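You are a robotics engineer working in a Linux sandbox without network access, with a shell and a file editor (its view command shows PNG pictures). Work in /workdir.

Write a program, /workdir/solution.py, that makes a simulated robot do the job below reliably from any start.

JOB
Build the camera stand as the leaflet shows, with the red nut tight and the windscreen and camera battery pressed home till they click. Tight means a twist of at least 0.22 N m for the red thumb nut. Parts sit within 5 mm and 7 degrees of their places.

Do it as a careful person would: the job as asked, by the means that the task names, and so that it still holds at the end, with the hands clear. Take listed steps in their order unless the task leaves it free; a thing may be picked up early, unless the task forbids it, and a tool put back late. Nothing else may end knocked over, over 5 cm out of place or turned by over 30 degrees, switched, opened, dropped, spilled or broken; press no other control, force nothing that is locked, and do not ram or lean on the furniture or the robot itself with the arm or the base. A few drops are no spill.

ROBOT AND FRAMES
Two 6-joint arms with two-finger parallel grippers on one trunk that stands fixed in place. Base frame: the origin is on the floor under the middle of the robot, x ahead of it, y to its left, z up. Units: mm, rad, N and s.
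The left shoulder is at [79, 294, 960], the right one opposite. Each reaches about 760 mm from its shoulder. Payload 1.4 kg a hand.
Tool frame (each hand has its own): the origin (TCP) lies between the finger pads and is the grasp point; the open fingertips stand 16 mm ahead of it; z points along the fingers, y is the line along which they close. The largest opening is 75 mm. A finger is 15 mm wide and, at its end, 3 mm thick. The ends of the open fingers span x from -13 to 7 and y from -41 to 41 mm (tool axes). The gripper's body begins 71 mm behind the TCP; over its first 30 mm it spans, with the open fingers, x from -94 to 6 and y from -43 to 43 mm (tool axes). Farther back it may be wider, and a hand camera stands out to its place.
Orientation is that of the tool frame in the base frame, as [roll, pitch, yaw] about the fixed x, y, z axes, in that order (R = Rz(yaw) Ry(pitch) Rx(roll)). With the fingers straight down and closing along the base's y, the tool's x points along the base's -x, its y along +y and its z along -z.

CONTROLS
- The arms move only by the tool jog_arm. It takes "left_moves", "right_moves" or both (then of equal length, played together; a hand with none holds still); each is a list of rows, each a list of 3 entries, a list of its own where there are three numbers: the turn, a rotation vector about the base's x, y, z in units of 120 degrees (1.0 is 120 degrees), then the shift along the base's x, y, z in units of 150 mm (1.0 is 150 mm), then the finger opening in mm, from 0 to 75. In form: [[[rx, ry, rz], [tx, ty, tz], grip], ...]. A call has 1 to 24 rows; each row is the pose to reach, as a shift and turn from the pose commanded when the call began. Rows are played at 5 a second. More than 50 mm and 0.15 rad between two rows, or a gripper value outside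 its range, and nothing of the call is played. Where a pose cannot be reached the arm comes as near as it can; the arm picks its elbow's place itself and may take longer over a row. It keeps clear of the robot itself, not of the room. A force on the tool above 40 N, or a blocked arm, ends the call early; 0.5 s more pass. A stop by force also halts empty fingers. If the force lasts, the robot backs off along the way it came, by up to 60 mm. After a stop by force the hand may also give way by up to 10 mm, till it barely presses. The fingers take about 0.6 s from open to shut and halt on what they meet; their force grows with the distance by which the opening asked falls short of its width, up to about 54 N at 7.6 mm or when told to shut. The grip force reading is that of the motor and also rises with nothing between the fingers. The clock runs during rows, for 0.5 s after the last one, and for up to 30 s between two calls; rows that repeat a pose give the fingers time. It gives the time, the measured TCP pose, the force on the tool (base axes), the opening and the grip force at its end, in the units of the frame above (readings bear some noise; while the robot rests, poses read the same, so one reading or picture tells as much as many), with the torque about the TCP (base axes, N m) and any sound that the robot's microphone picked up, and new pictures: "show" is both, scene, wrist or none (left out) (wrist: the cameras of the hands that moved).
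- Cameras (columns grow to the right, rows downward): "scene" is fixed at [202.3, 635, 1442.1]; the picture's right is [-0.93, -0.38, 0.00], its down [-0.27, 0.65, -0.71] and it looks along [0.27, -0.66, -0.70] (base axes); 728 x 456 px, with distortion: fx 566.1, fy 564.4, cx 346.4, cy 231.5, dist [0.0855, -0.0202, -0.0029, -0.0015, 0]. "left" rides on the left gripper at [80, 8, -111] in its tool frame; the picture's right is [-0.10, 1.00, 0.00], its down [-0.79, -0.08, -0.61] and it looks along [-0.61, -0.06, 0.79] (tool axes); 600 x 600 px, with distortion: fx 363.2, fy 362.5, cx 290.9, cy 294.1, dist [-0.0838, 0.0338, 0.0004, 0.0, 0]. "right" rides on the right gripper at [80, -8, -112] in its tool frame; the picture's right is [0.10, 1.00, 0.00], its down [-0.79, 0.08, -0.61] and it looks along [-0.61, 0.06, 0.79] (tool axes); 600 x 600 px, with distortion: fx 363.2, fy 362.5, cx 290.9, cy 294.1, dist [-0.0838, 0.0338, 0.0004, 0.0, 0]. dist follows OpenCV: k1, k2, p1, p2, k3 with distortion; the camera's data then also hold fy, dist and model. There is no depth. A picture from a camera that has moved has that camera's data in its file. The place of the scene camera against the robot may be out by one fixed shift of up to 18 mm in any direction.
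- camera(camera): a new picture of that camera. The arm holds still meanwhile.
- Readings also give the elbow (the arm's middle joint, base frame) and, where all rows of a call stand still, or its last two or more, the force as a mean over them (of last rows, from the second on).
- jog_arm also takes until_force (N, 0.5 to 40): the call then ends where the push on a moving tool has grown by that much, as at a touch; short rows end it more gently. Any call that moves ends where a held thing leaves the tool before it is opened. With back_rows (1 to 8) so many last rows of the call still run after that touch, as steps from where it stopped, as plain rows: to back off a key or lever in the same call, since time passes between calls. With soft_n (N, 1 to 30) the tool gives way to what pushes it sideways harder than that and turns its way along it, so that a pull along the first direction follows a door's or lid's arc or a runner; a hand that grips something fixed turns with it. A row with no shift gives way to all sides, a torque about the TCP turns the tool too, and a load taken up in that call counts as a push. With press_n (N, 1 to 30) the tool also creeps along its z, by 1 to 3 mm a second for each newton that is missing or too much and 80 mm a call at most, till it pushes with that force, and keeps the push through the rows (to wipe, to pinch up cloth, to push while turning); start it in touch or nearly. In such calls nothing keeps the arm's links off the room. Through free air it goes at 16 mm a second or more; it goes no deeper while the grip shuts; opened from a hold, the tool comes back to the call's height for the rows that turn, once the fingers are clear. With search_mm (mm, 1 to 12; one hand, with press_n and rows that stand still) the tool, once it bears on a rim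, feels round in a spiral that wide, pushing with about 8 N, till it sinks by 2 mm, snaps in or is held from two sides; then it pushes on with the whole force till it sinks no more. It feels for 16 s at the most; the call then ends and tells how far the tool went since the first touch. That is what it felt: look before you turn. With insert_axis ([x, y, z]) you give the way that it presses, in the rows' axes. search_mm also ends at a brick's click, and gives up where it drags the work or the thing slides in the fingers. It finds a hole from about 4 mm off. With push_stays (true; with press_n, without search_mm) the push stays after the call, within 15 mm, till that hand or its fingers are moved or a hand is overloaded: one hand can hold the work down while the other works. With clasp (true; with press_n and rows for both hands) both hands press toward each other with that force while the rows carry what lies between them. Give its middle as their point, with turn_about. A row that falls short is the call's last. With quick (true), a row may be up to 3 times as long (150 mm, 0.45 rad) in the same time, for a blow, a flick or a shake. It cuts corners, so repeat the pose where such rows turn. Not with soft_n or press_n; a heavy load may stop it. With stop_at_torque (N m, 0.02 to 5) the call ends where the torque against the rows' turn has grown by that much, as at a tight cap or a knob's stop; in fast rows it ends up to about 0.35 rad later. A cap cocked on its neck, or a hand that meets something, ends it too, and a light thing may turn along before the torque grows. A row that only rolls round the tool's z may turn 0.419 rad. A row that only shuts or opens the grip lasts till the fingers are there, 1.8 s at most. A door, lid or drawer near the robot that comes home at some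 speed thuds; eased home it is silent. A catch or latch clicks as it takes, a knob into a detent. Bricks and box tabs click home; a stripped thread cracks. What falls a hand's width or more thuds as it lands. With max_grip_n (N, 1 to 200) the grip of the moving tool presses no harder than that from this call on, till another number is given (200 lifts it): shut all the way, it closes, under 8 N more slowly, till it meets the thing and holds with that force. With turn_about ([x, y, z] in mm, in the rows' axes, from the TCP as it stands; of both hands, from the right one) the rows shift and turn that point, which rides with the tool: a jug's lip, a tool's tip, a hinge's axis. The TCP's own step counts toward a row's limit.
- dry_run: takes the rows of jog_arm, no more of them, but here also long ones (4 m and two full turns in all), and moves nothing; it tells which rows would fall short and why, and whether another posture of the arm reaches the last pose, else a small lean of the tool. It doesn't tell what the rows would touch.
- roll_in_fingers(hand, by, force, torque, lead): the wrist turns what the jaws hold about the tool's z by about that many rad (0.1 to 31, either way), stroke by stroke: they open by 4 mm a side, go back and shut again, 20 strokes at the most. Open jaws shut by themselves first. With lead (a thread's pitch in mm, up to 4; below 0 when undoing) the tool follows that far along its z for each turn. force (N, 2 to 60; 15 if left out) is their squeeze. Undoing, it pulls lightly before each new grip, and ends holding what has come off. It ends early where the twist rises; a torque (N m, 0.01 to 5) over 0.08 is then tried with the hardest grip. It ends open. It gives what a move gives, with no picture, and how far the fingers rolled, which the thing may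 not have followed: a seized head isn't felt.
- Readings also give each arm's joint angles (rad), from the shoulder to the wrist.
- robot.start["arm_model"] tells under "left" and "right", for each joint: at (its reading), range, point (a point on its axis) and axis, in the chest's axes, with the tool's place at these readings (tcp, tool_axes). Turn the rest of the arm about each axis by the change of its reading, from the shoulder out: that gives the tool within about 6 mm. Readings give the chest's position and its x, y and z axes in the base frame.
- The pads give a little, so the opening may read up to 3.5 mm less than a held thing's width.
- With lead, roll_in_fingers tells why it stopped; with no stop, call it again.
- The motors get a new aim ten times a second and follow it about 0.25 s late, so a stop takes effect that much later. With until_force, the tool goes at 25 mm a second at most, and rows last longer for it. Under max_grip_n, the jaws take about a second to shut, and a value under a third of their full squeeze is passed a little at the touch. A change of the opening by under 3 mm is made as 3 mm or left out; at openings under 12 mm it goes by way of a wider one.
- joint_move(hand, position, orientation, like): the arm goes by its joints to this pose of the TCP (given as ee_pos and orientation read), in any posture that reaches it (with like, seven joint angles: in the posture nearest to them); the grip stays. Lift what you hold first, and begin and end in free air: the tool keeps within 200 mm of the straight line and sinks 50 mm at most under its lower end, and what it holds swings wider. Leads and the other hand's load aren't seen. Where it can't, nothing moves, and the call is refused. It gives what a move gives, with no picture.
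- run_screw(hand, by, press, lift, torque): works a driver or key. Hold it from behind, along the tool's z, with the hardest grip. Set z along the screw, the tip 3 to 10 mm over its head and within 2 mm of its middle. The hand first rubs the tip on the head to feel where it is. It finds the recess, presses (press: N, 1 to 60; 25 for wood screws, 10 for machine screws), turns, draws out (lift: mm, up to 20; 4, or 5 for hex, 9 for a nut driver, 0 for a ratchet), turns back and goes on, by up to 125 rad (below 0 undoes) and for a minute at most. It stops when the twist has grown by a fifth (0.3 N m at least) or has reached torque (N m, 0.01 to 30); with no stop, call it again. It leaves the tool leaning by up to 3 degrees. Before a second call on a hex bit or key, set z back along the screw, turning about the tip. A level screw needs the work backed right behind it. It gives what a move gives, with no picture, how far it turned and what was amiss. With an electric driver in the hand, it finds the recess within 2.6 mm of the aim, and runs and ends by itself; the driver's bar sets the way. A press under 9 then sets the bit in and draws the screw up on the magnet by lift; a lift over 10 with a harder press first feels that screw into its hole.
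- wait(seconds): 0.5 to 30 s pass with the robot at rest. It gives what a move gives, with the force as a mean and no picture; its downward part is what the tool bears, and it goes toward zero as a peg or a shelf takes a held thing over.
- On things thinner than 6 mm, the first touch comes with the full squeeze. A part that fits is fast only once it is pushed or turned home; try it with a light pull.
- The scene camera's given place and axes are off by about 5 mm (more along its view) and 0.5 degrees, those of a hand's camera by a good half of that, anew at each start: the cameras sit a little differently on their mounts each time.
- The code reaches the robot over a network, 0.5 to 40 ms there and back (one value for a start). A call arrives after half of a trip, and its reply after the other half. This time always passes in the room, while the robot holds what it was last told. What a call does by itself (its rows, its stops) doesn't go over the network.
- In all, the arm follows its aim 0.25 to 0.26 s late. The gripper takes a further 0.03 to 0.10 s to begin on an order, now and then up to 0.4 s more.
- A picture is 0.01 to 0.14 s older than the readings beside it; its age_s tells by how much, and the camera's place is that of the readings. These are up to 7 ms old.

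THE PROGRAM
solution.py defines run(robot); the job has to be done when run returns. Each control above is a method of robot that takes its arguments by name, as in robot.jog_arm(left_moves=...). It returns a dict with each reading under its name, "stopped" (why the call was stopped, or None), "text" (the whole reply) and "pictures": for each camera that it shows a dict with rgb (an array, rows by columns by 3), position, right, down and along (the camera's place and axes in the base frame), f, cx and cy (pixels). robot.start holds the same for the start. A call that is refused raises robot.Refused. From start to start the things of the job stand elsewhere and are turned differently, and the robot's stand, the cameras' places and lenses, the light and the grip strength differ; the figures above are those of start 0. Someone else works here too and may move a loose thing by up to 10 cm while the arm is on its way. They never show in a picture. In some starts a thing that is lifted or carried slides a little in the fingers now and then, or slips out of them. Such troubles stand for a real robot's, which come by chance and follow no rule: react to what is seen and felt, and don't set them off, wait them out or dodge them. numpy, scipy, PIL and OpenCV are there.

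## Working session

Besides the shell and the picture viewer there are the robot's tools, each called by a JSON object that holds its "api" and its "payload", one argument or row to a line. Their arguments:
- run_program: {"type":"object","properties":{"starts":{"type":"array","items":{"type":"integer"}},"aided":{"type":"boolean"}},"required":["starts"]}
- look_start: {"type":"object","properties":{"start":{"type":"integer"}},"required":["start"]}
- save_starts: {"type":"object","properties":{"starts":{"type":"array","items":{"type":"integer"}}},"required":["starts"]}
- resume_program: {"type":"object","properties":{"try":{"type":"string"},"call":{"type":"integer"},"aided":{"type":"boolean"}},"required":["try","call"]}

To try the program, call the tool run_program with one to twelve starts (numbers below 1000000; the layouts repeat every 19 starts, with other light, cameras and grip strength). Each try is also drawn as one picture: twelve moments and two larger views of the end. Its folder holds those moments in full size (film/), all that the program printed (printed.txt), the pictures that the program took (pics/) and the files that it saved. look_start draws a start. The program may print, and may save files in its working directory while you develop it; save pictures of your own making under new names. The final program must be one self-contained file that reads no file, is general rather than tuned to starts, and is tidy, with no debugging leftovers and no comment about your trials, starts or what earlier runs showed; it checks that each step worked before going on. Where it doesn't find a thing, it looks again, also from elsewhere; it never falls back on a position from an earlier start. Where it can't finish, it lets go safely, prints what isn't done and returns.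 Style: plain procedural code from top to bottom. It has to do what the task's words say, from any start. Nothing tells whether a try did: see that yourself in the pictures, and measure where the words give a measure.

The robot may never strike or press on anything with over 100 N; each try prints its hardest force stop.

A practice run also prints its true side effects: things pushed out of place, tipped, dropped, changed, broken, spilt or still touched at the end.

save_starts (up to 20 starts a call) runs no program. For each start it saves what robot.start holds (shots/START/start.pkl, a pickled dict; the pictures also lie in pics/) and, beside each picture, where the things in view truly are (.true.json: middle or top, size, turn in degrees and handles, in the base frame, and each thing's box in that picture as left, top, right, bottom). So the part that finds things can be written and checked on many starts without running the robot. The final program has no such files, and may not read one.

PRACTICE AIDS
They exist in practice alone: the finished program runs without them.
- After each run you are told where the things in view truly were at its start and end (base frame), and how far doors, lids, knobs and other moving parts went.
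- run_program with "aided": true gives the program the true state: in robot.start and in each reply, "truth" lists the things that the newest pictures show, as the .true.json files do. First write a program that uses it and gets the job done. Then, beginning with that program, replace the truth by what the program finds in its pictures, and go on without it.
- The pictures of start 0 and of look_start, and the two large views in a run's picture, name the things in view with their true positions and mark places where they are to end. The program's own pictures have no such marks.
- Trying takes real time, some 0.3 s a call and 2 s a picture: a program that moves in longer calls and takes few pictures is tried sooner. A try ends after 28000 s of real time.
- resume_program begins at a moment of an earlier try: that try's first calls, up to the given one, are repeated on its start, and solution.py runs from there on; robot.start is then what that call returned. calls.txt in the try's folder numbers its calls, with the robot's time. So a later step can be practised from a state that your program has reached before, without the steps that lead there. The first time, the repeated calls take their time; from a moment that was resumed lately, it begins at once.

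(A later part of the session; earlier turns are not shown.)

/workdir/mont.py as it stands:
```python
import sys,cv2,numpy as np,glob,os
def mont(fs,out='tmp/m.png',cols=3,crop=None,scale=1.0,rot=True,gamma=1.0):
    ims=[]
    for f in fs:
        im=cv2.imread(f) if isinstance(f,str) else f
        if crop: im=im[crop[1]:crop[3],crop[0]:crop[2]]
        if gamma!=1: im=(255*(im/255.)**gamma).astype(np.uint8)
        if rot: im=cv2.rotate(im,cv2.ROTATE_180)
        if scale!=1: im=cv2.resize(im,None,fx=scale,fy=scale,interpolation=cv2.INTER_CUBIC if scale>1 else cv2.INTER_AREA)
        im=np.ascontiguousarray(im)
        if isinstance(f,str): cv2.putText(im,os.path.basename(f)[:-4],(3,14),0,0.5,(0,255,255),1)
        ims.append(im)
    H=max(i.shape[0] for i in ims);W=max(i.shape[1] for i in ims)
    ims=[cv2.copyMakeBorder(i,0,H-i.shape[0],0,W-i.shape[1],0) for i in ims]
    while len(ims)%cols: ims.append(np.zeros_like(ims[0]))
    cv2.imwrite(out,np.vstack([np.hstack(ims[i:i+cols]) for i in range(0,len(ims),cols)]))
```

View /workdir/tmp/m0.png

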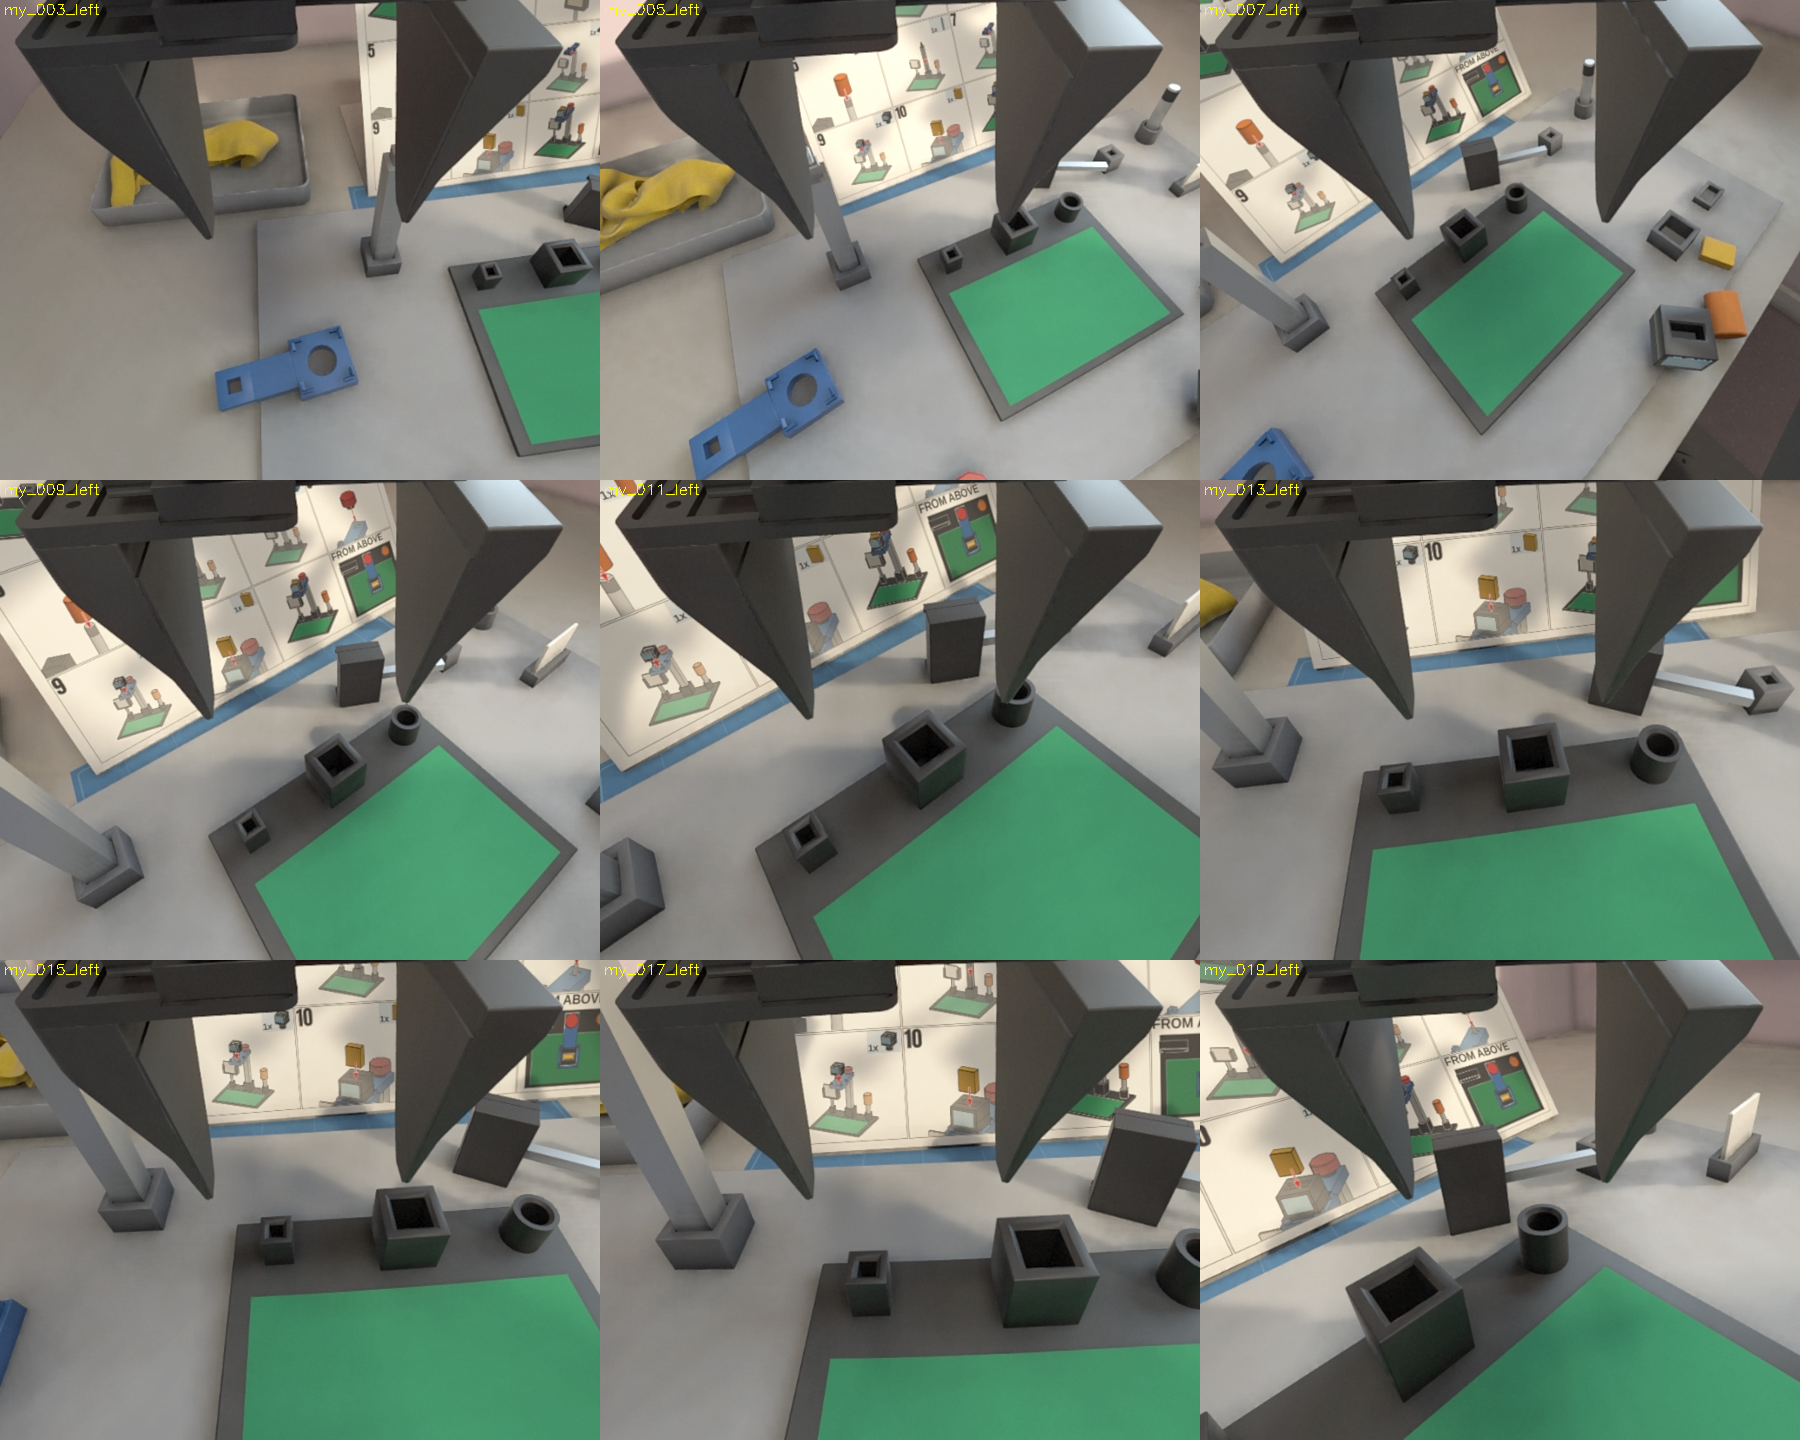

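View /workdir/tmp/m1.png

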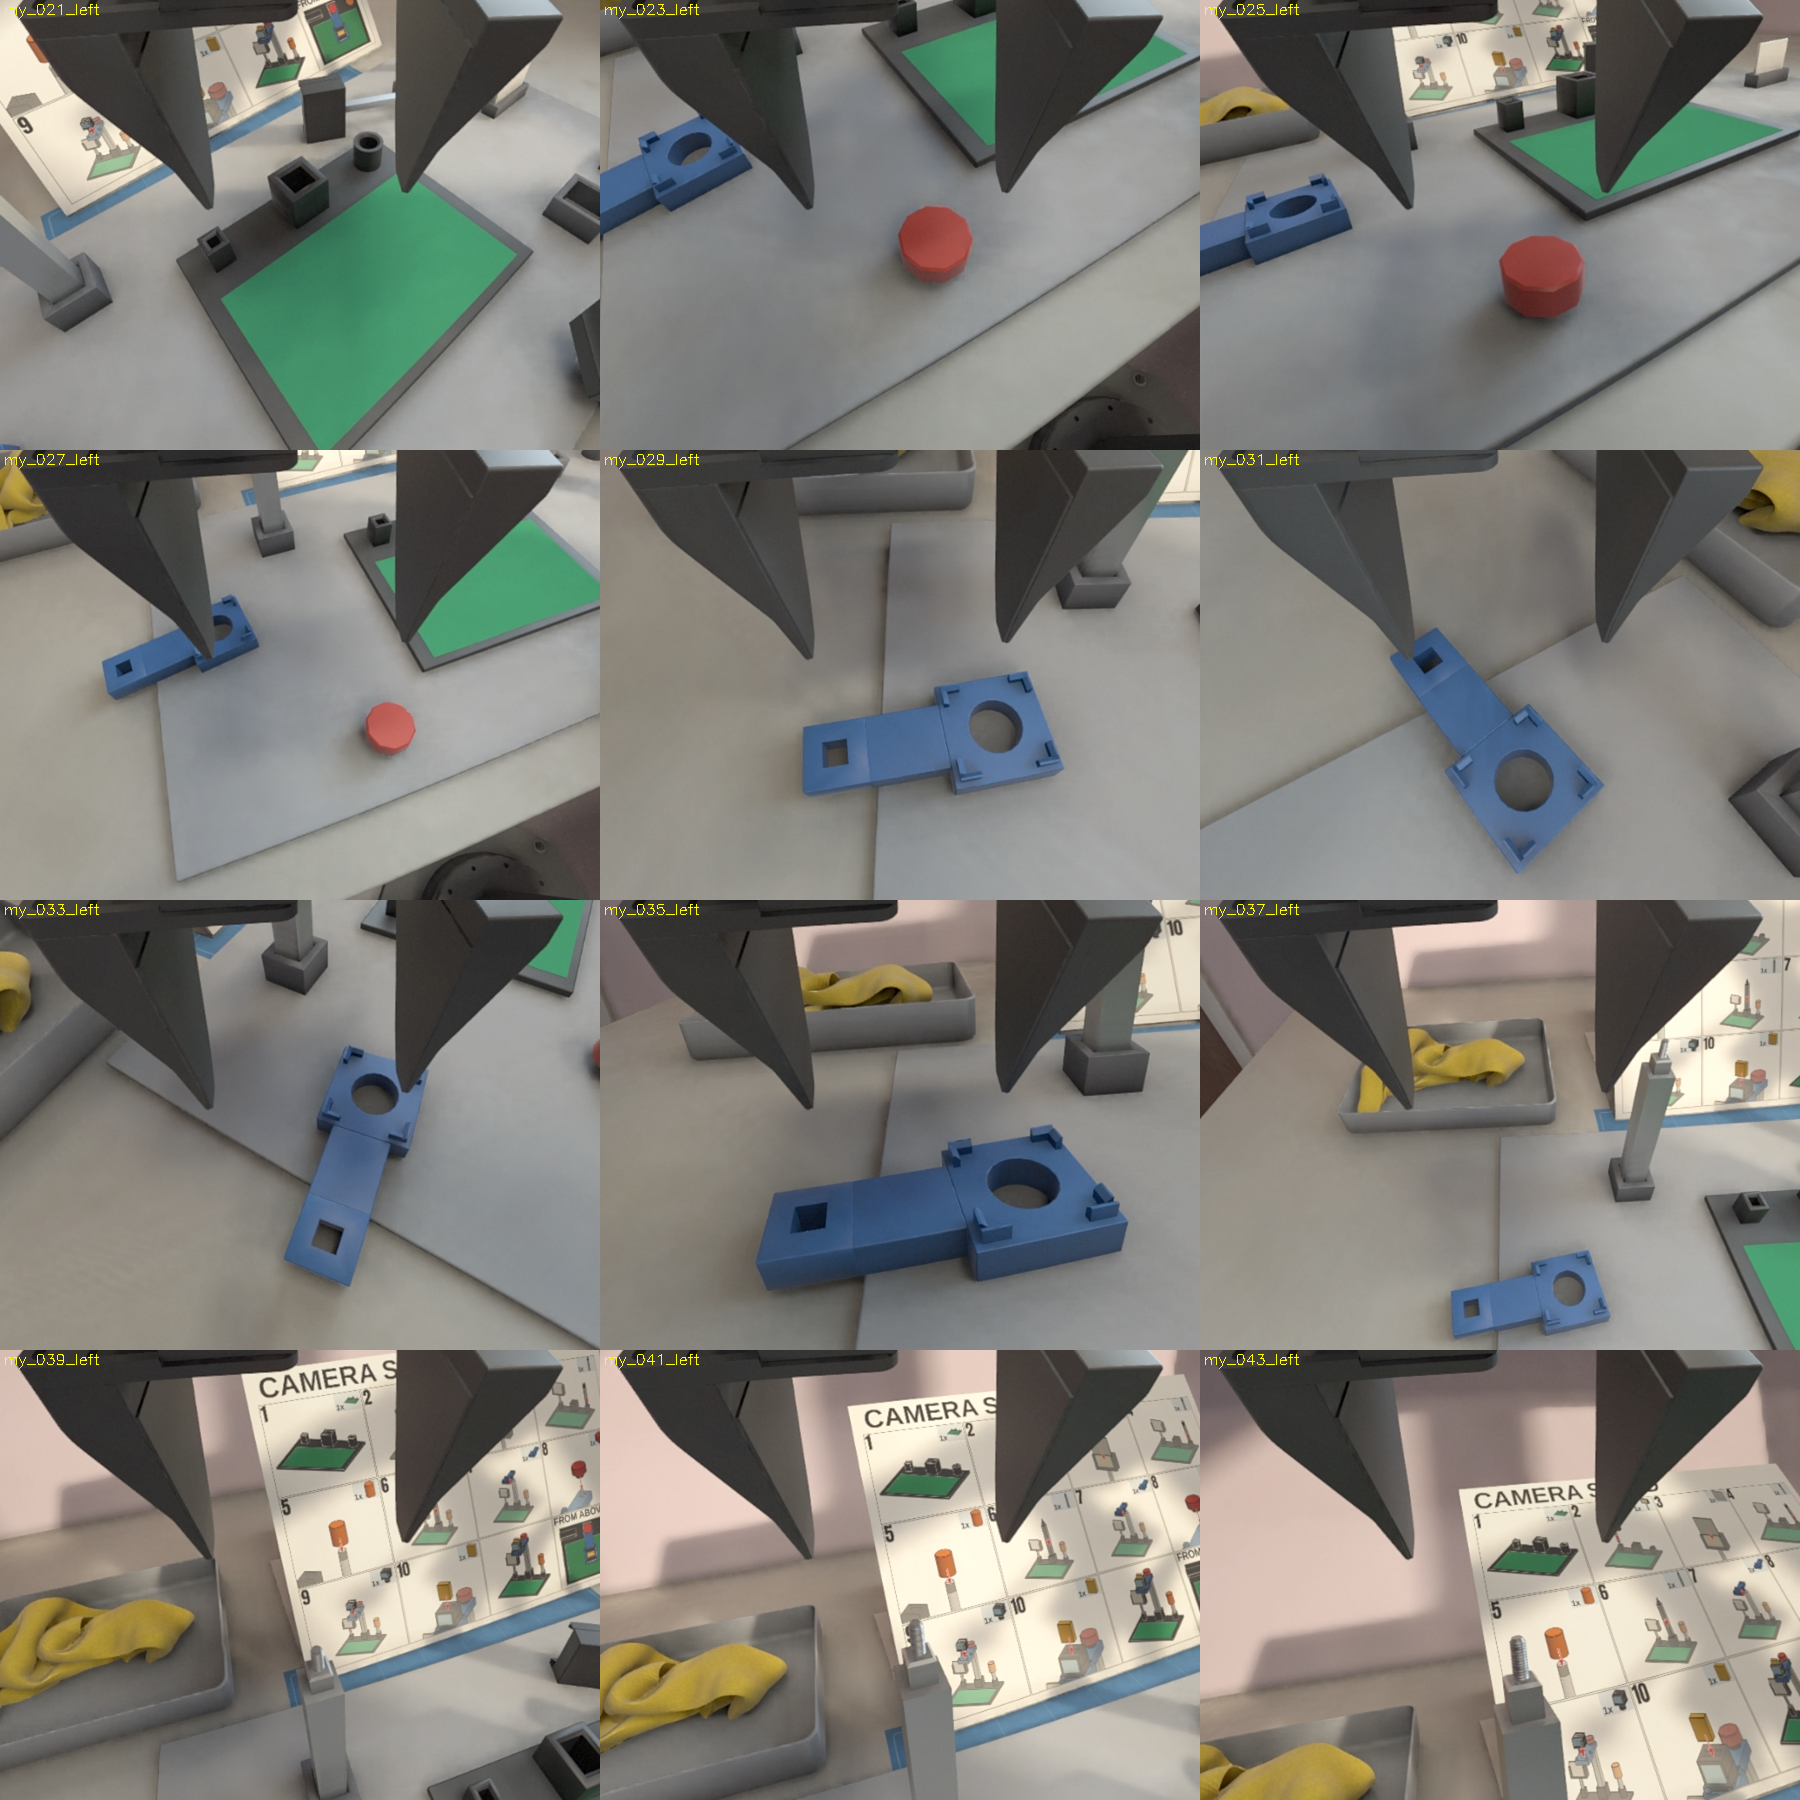

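View /workdir/tmp/m2.png

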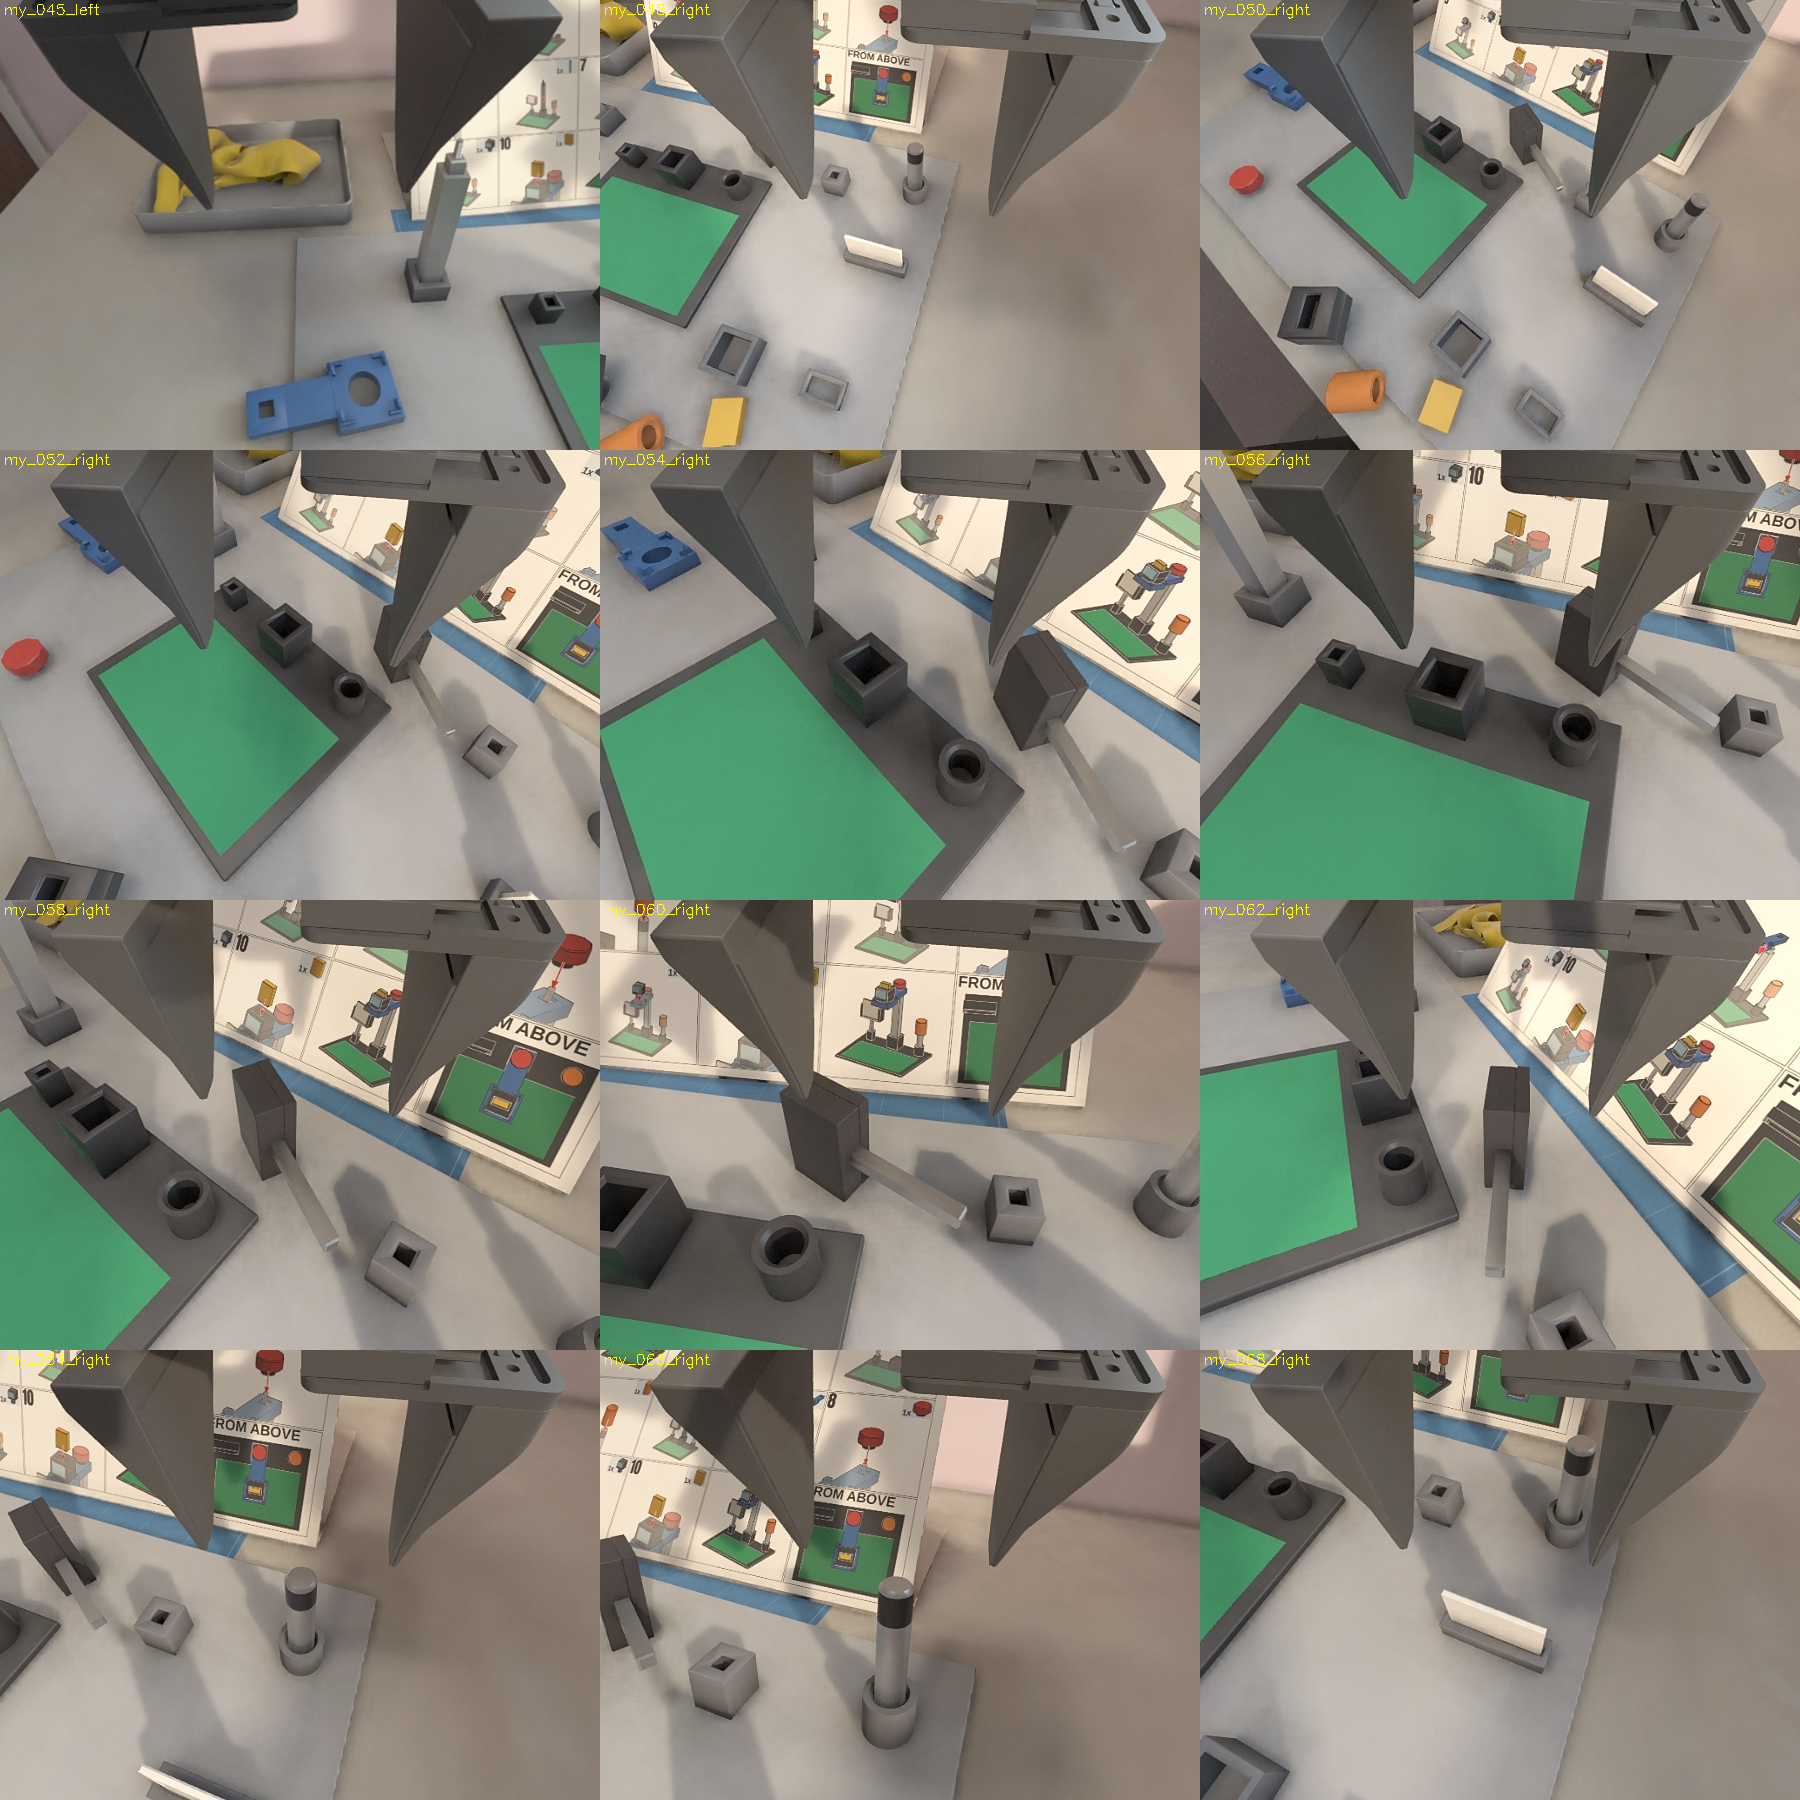

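View /workdir/tmp/m3.png

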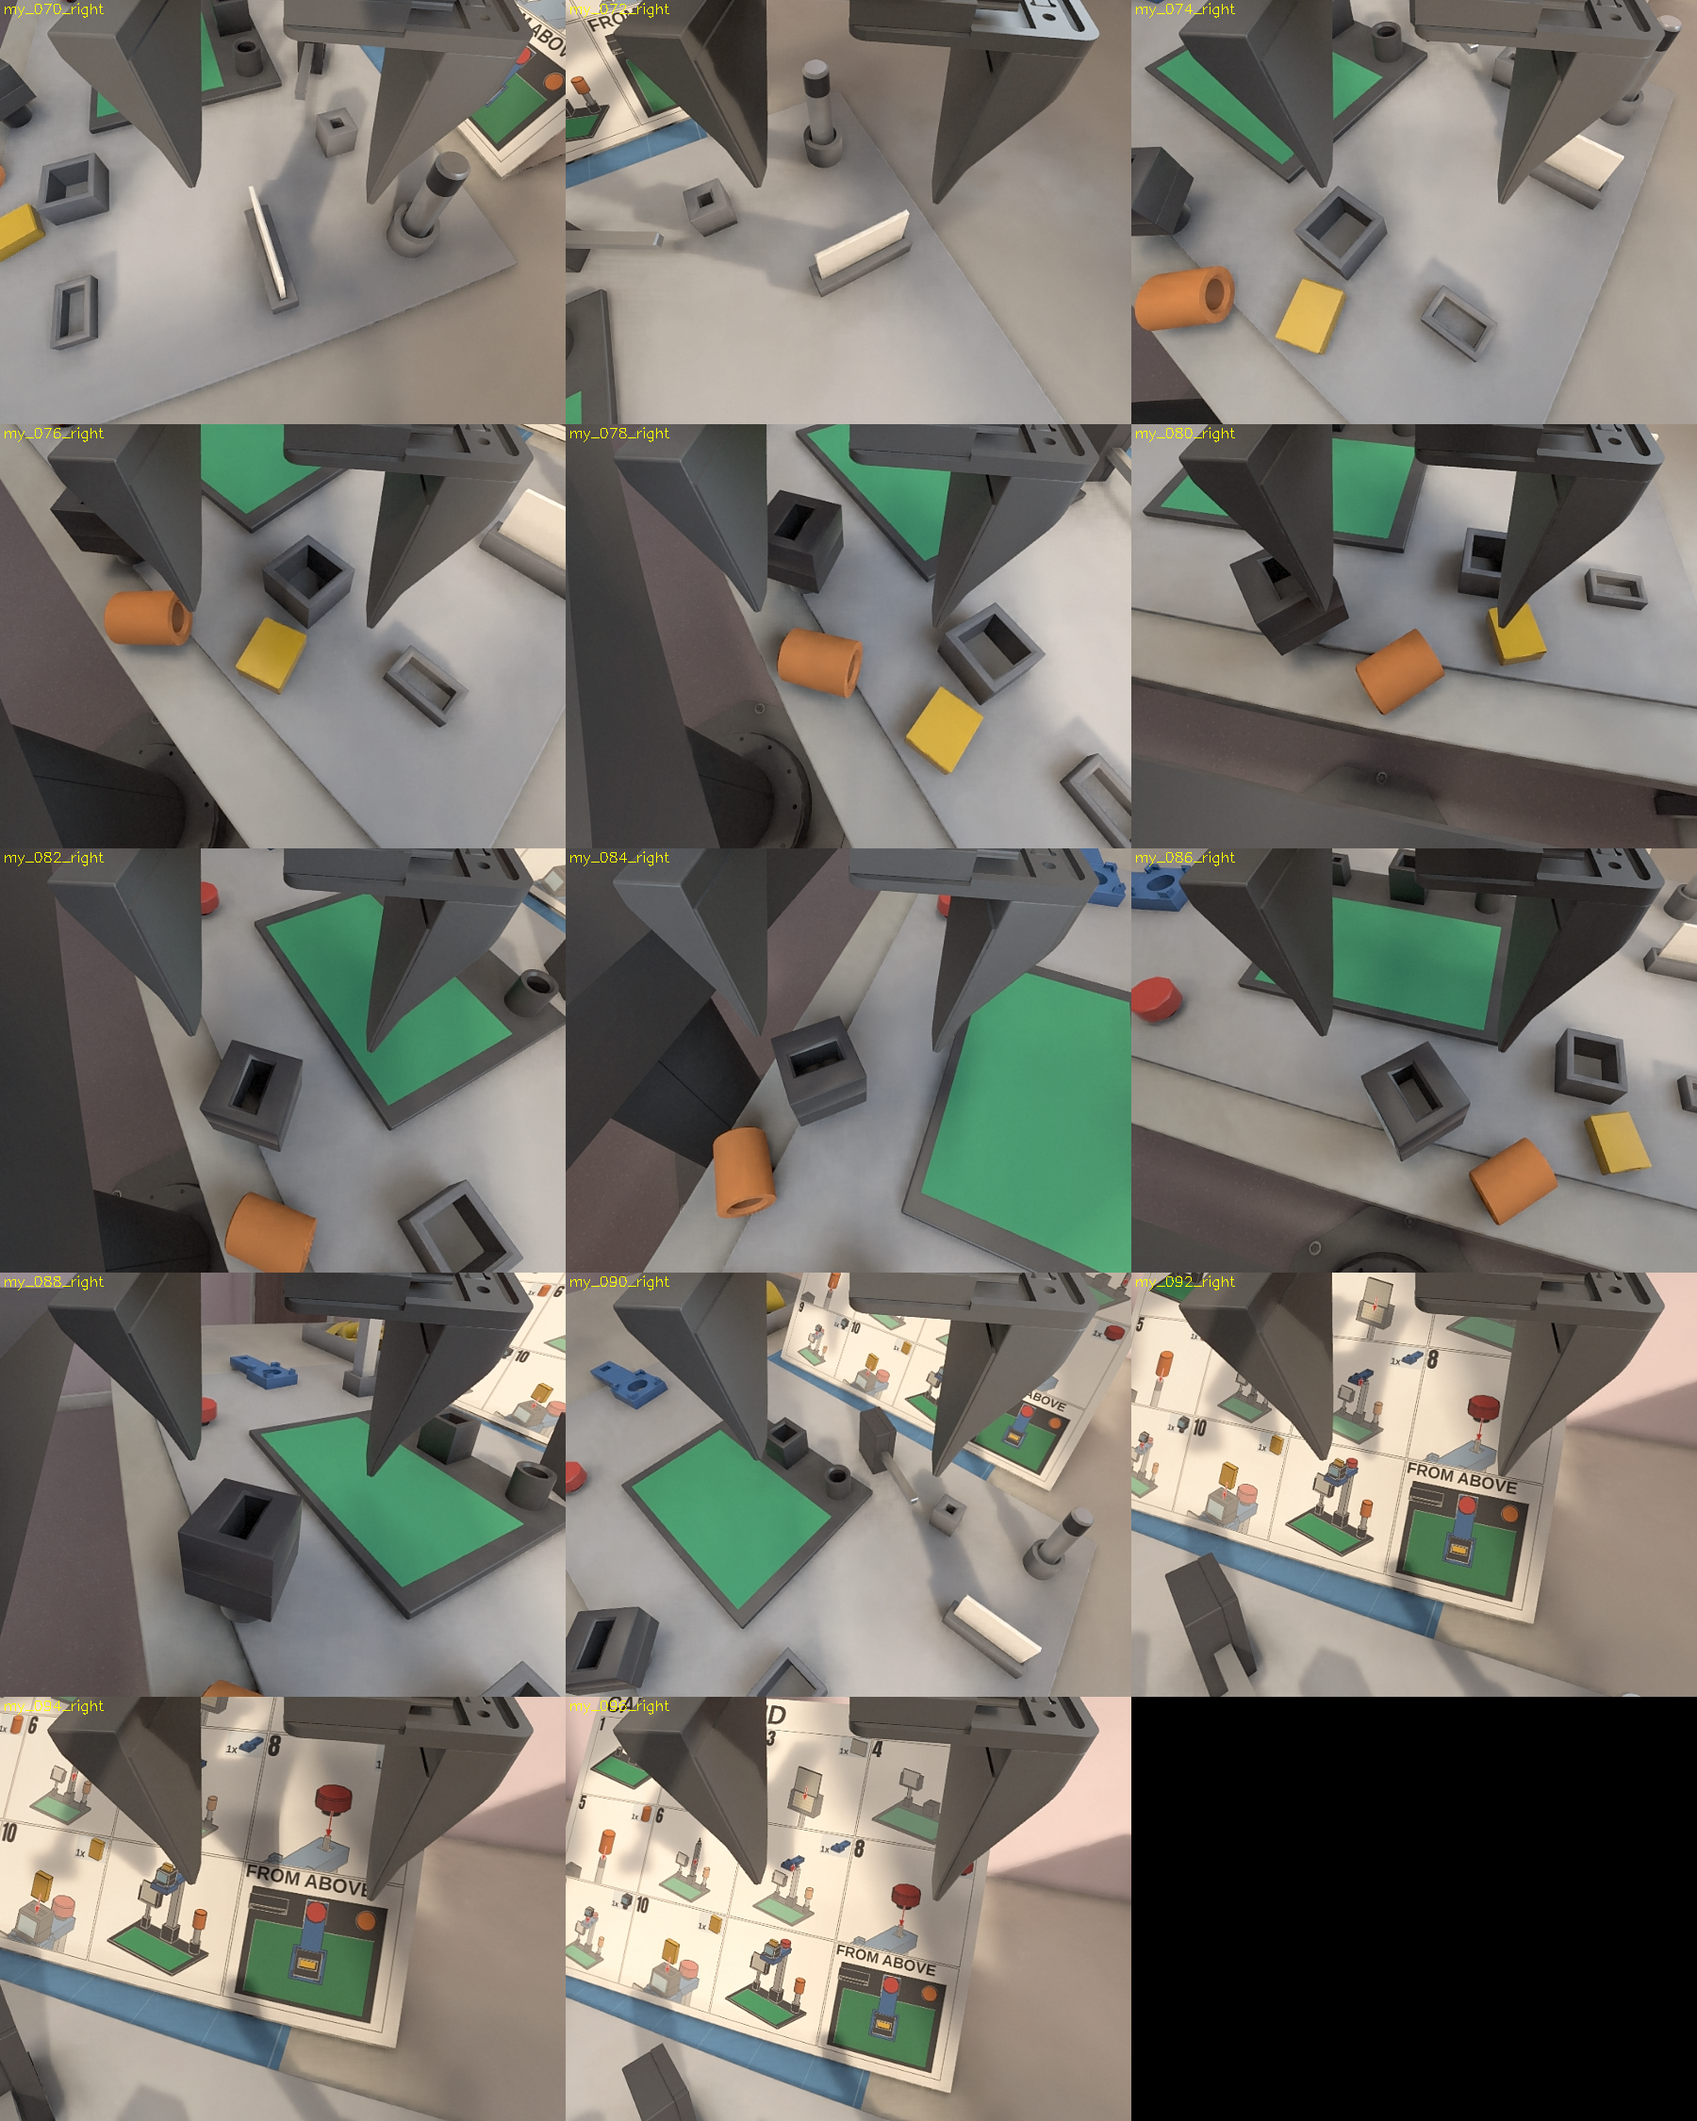

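```bash
cd /workdir
python3 -c "
import cv2,numpy as np
def c(f,x0,y0,x1,y1,s):
    im=cv2.rotate(cv2.imread(f),cv2.ROTATE_180)[y0:y1,x0:x1]
    return cv2.resize(im,(int((x1-x0)*480/(y1-y0)),480),interpolation=cv2.INTER_CUBIC)
d='runs/004_start12/'
a=c(d+'my_096_right.png',220,215,295,300,5)
b=c(d+'my_092_right.png',150,340,270,460,4)
e=c(d+'my_094_right.png',245,350,415,500,3)
f=c(d+'my_094_right.png',10,345,95,445,3)
cv2.imwrite('tmp/m.png',np.hstack([a,b,e,f]))
"
```

```text
(no output)
```

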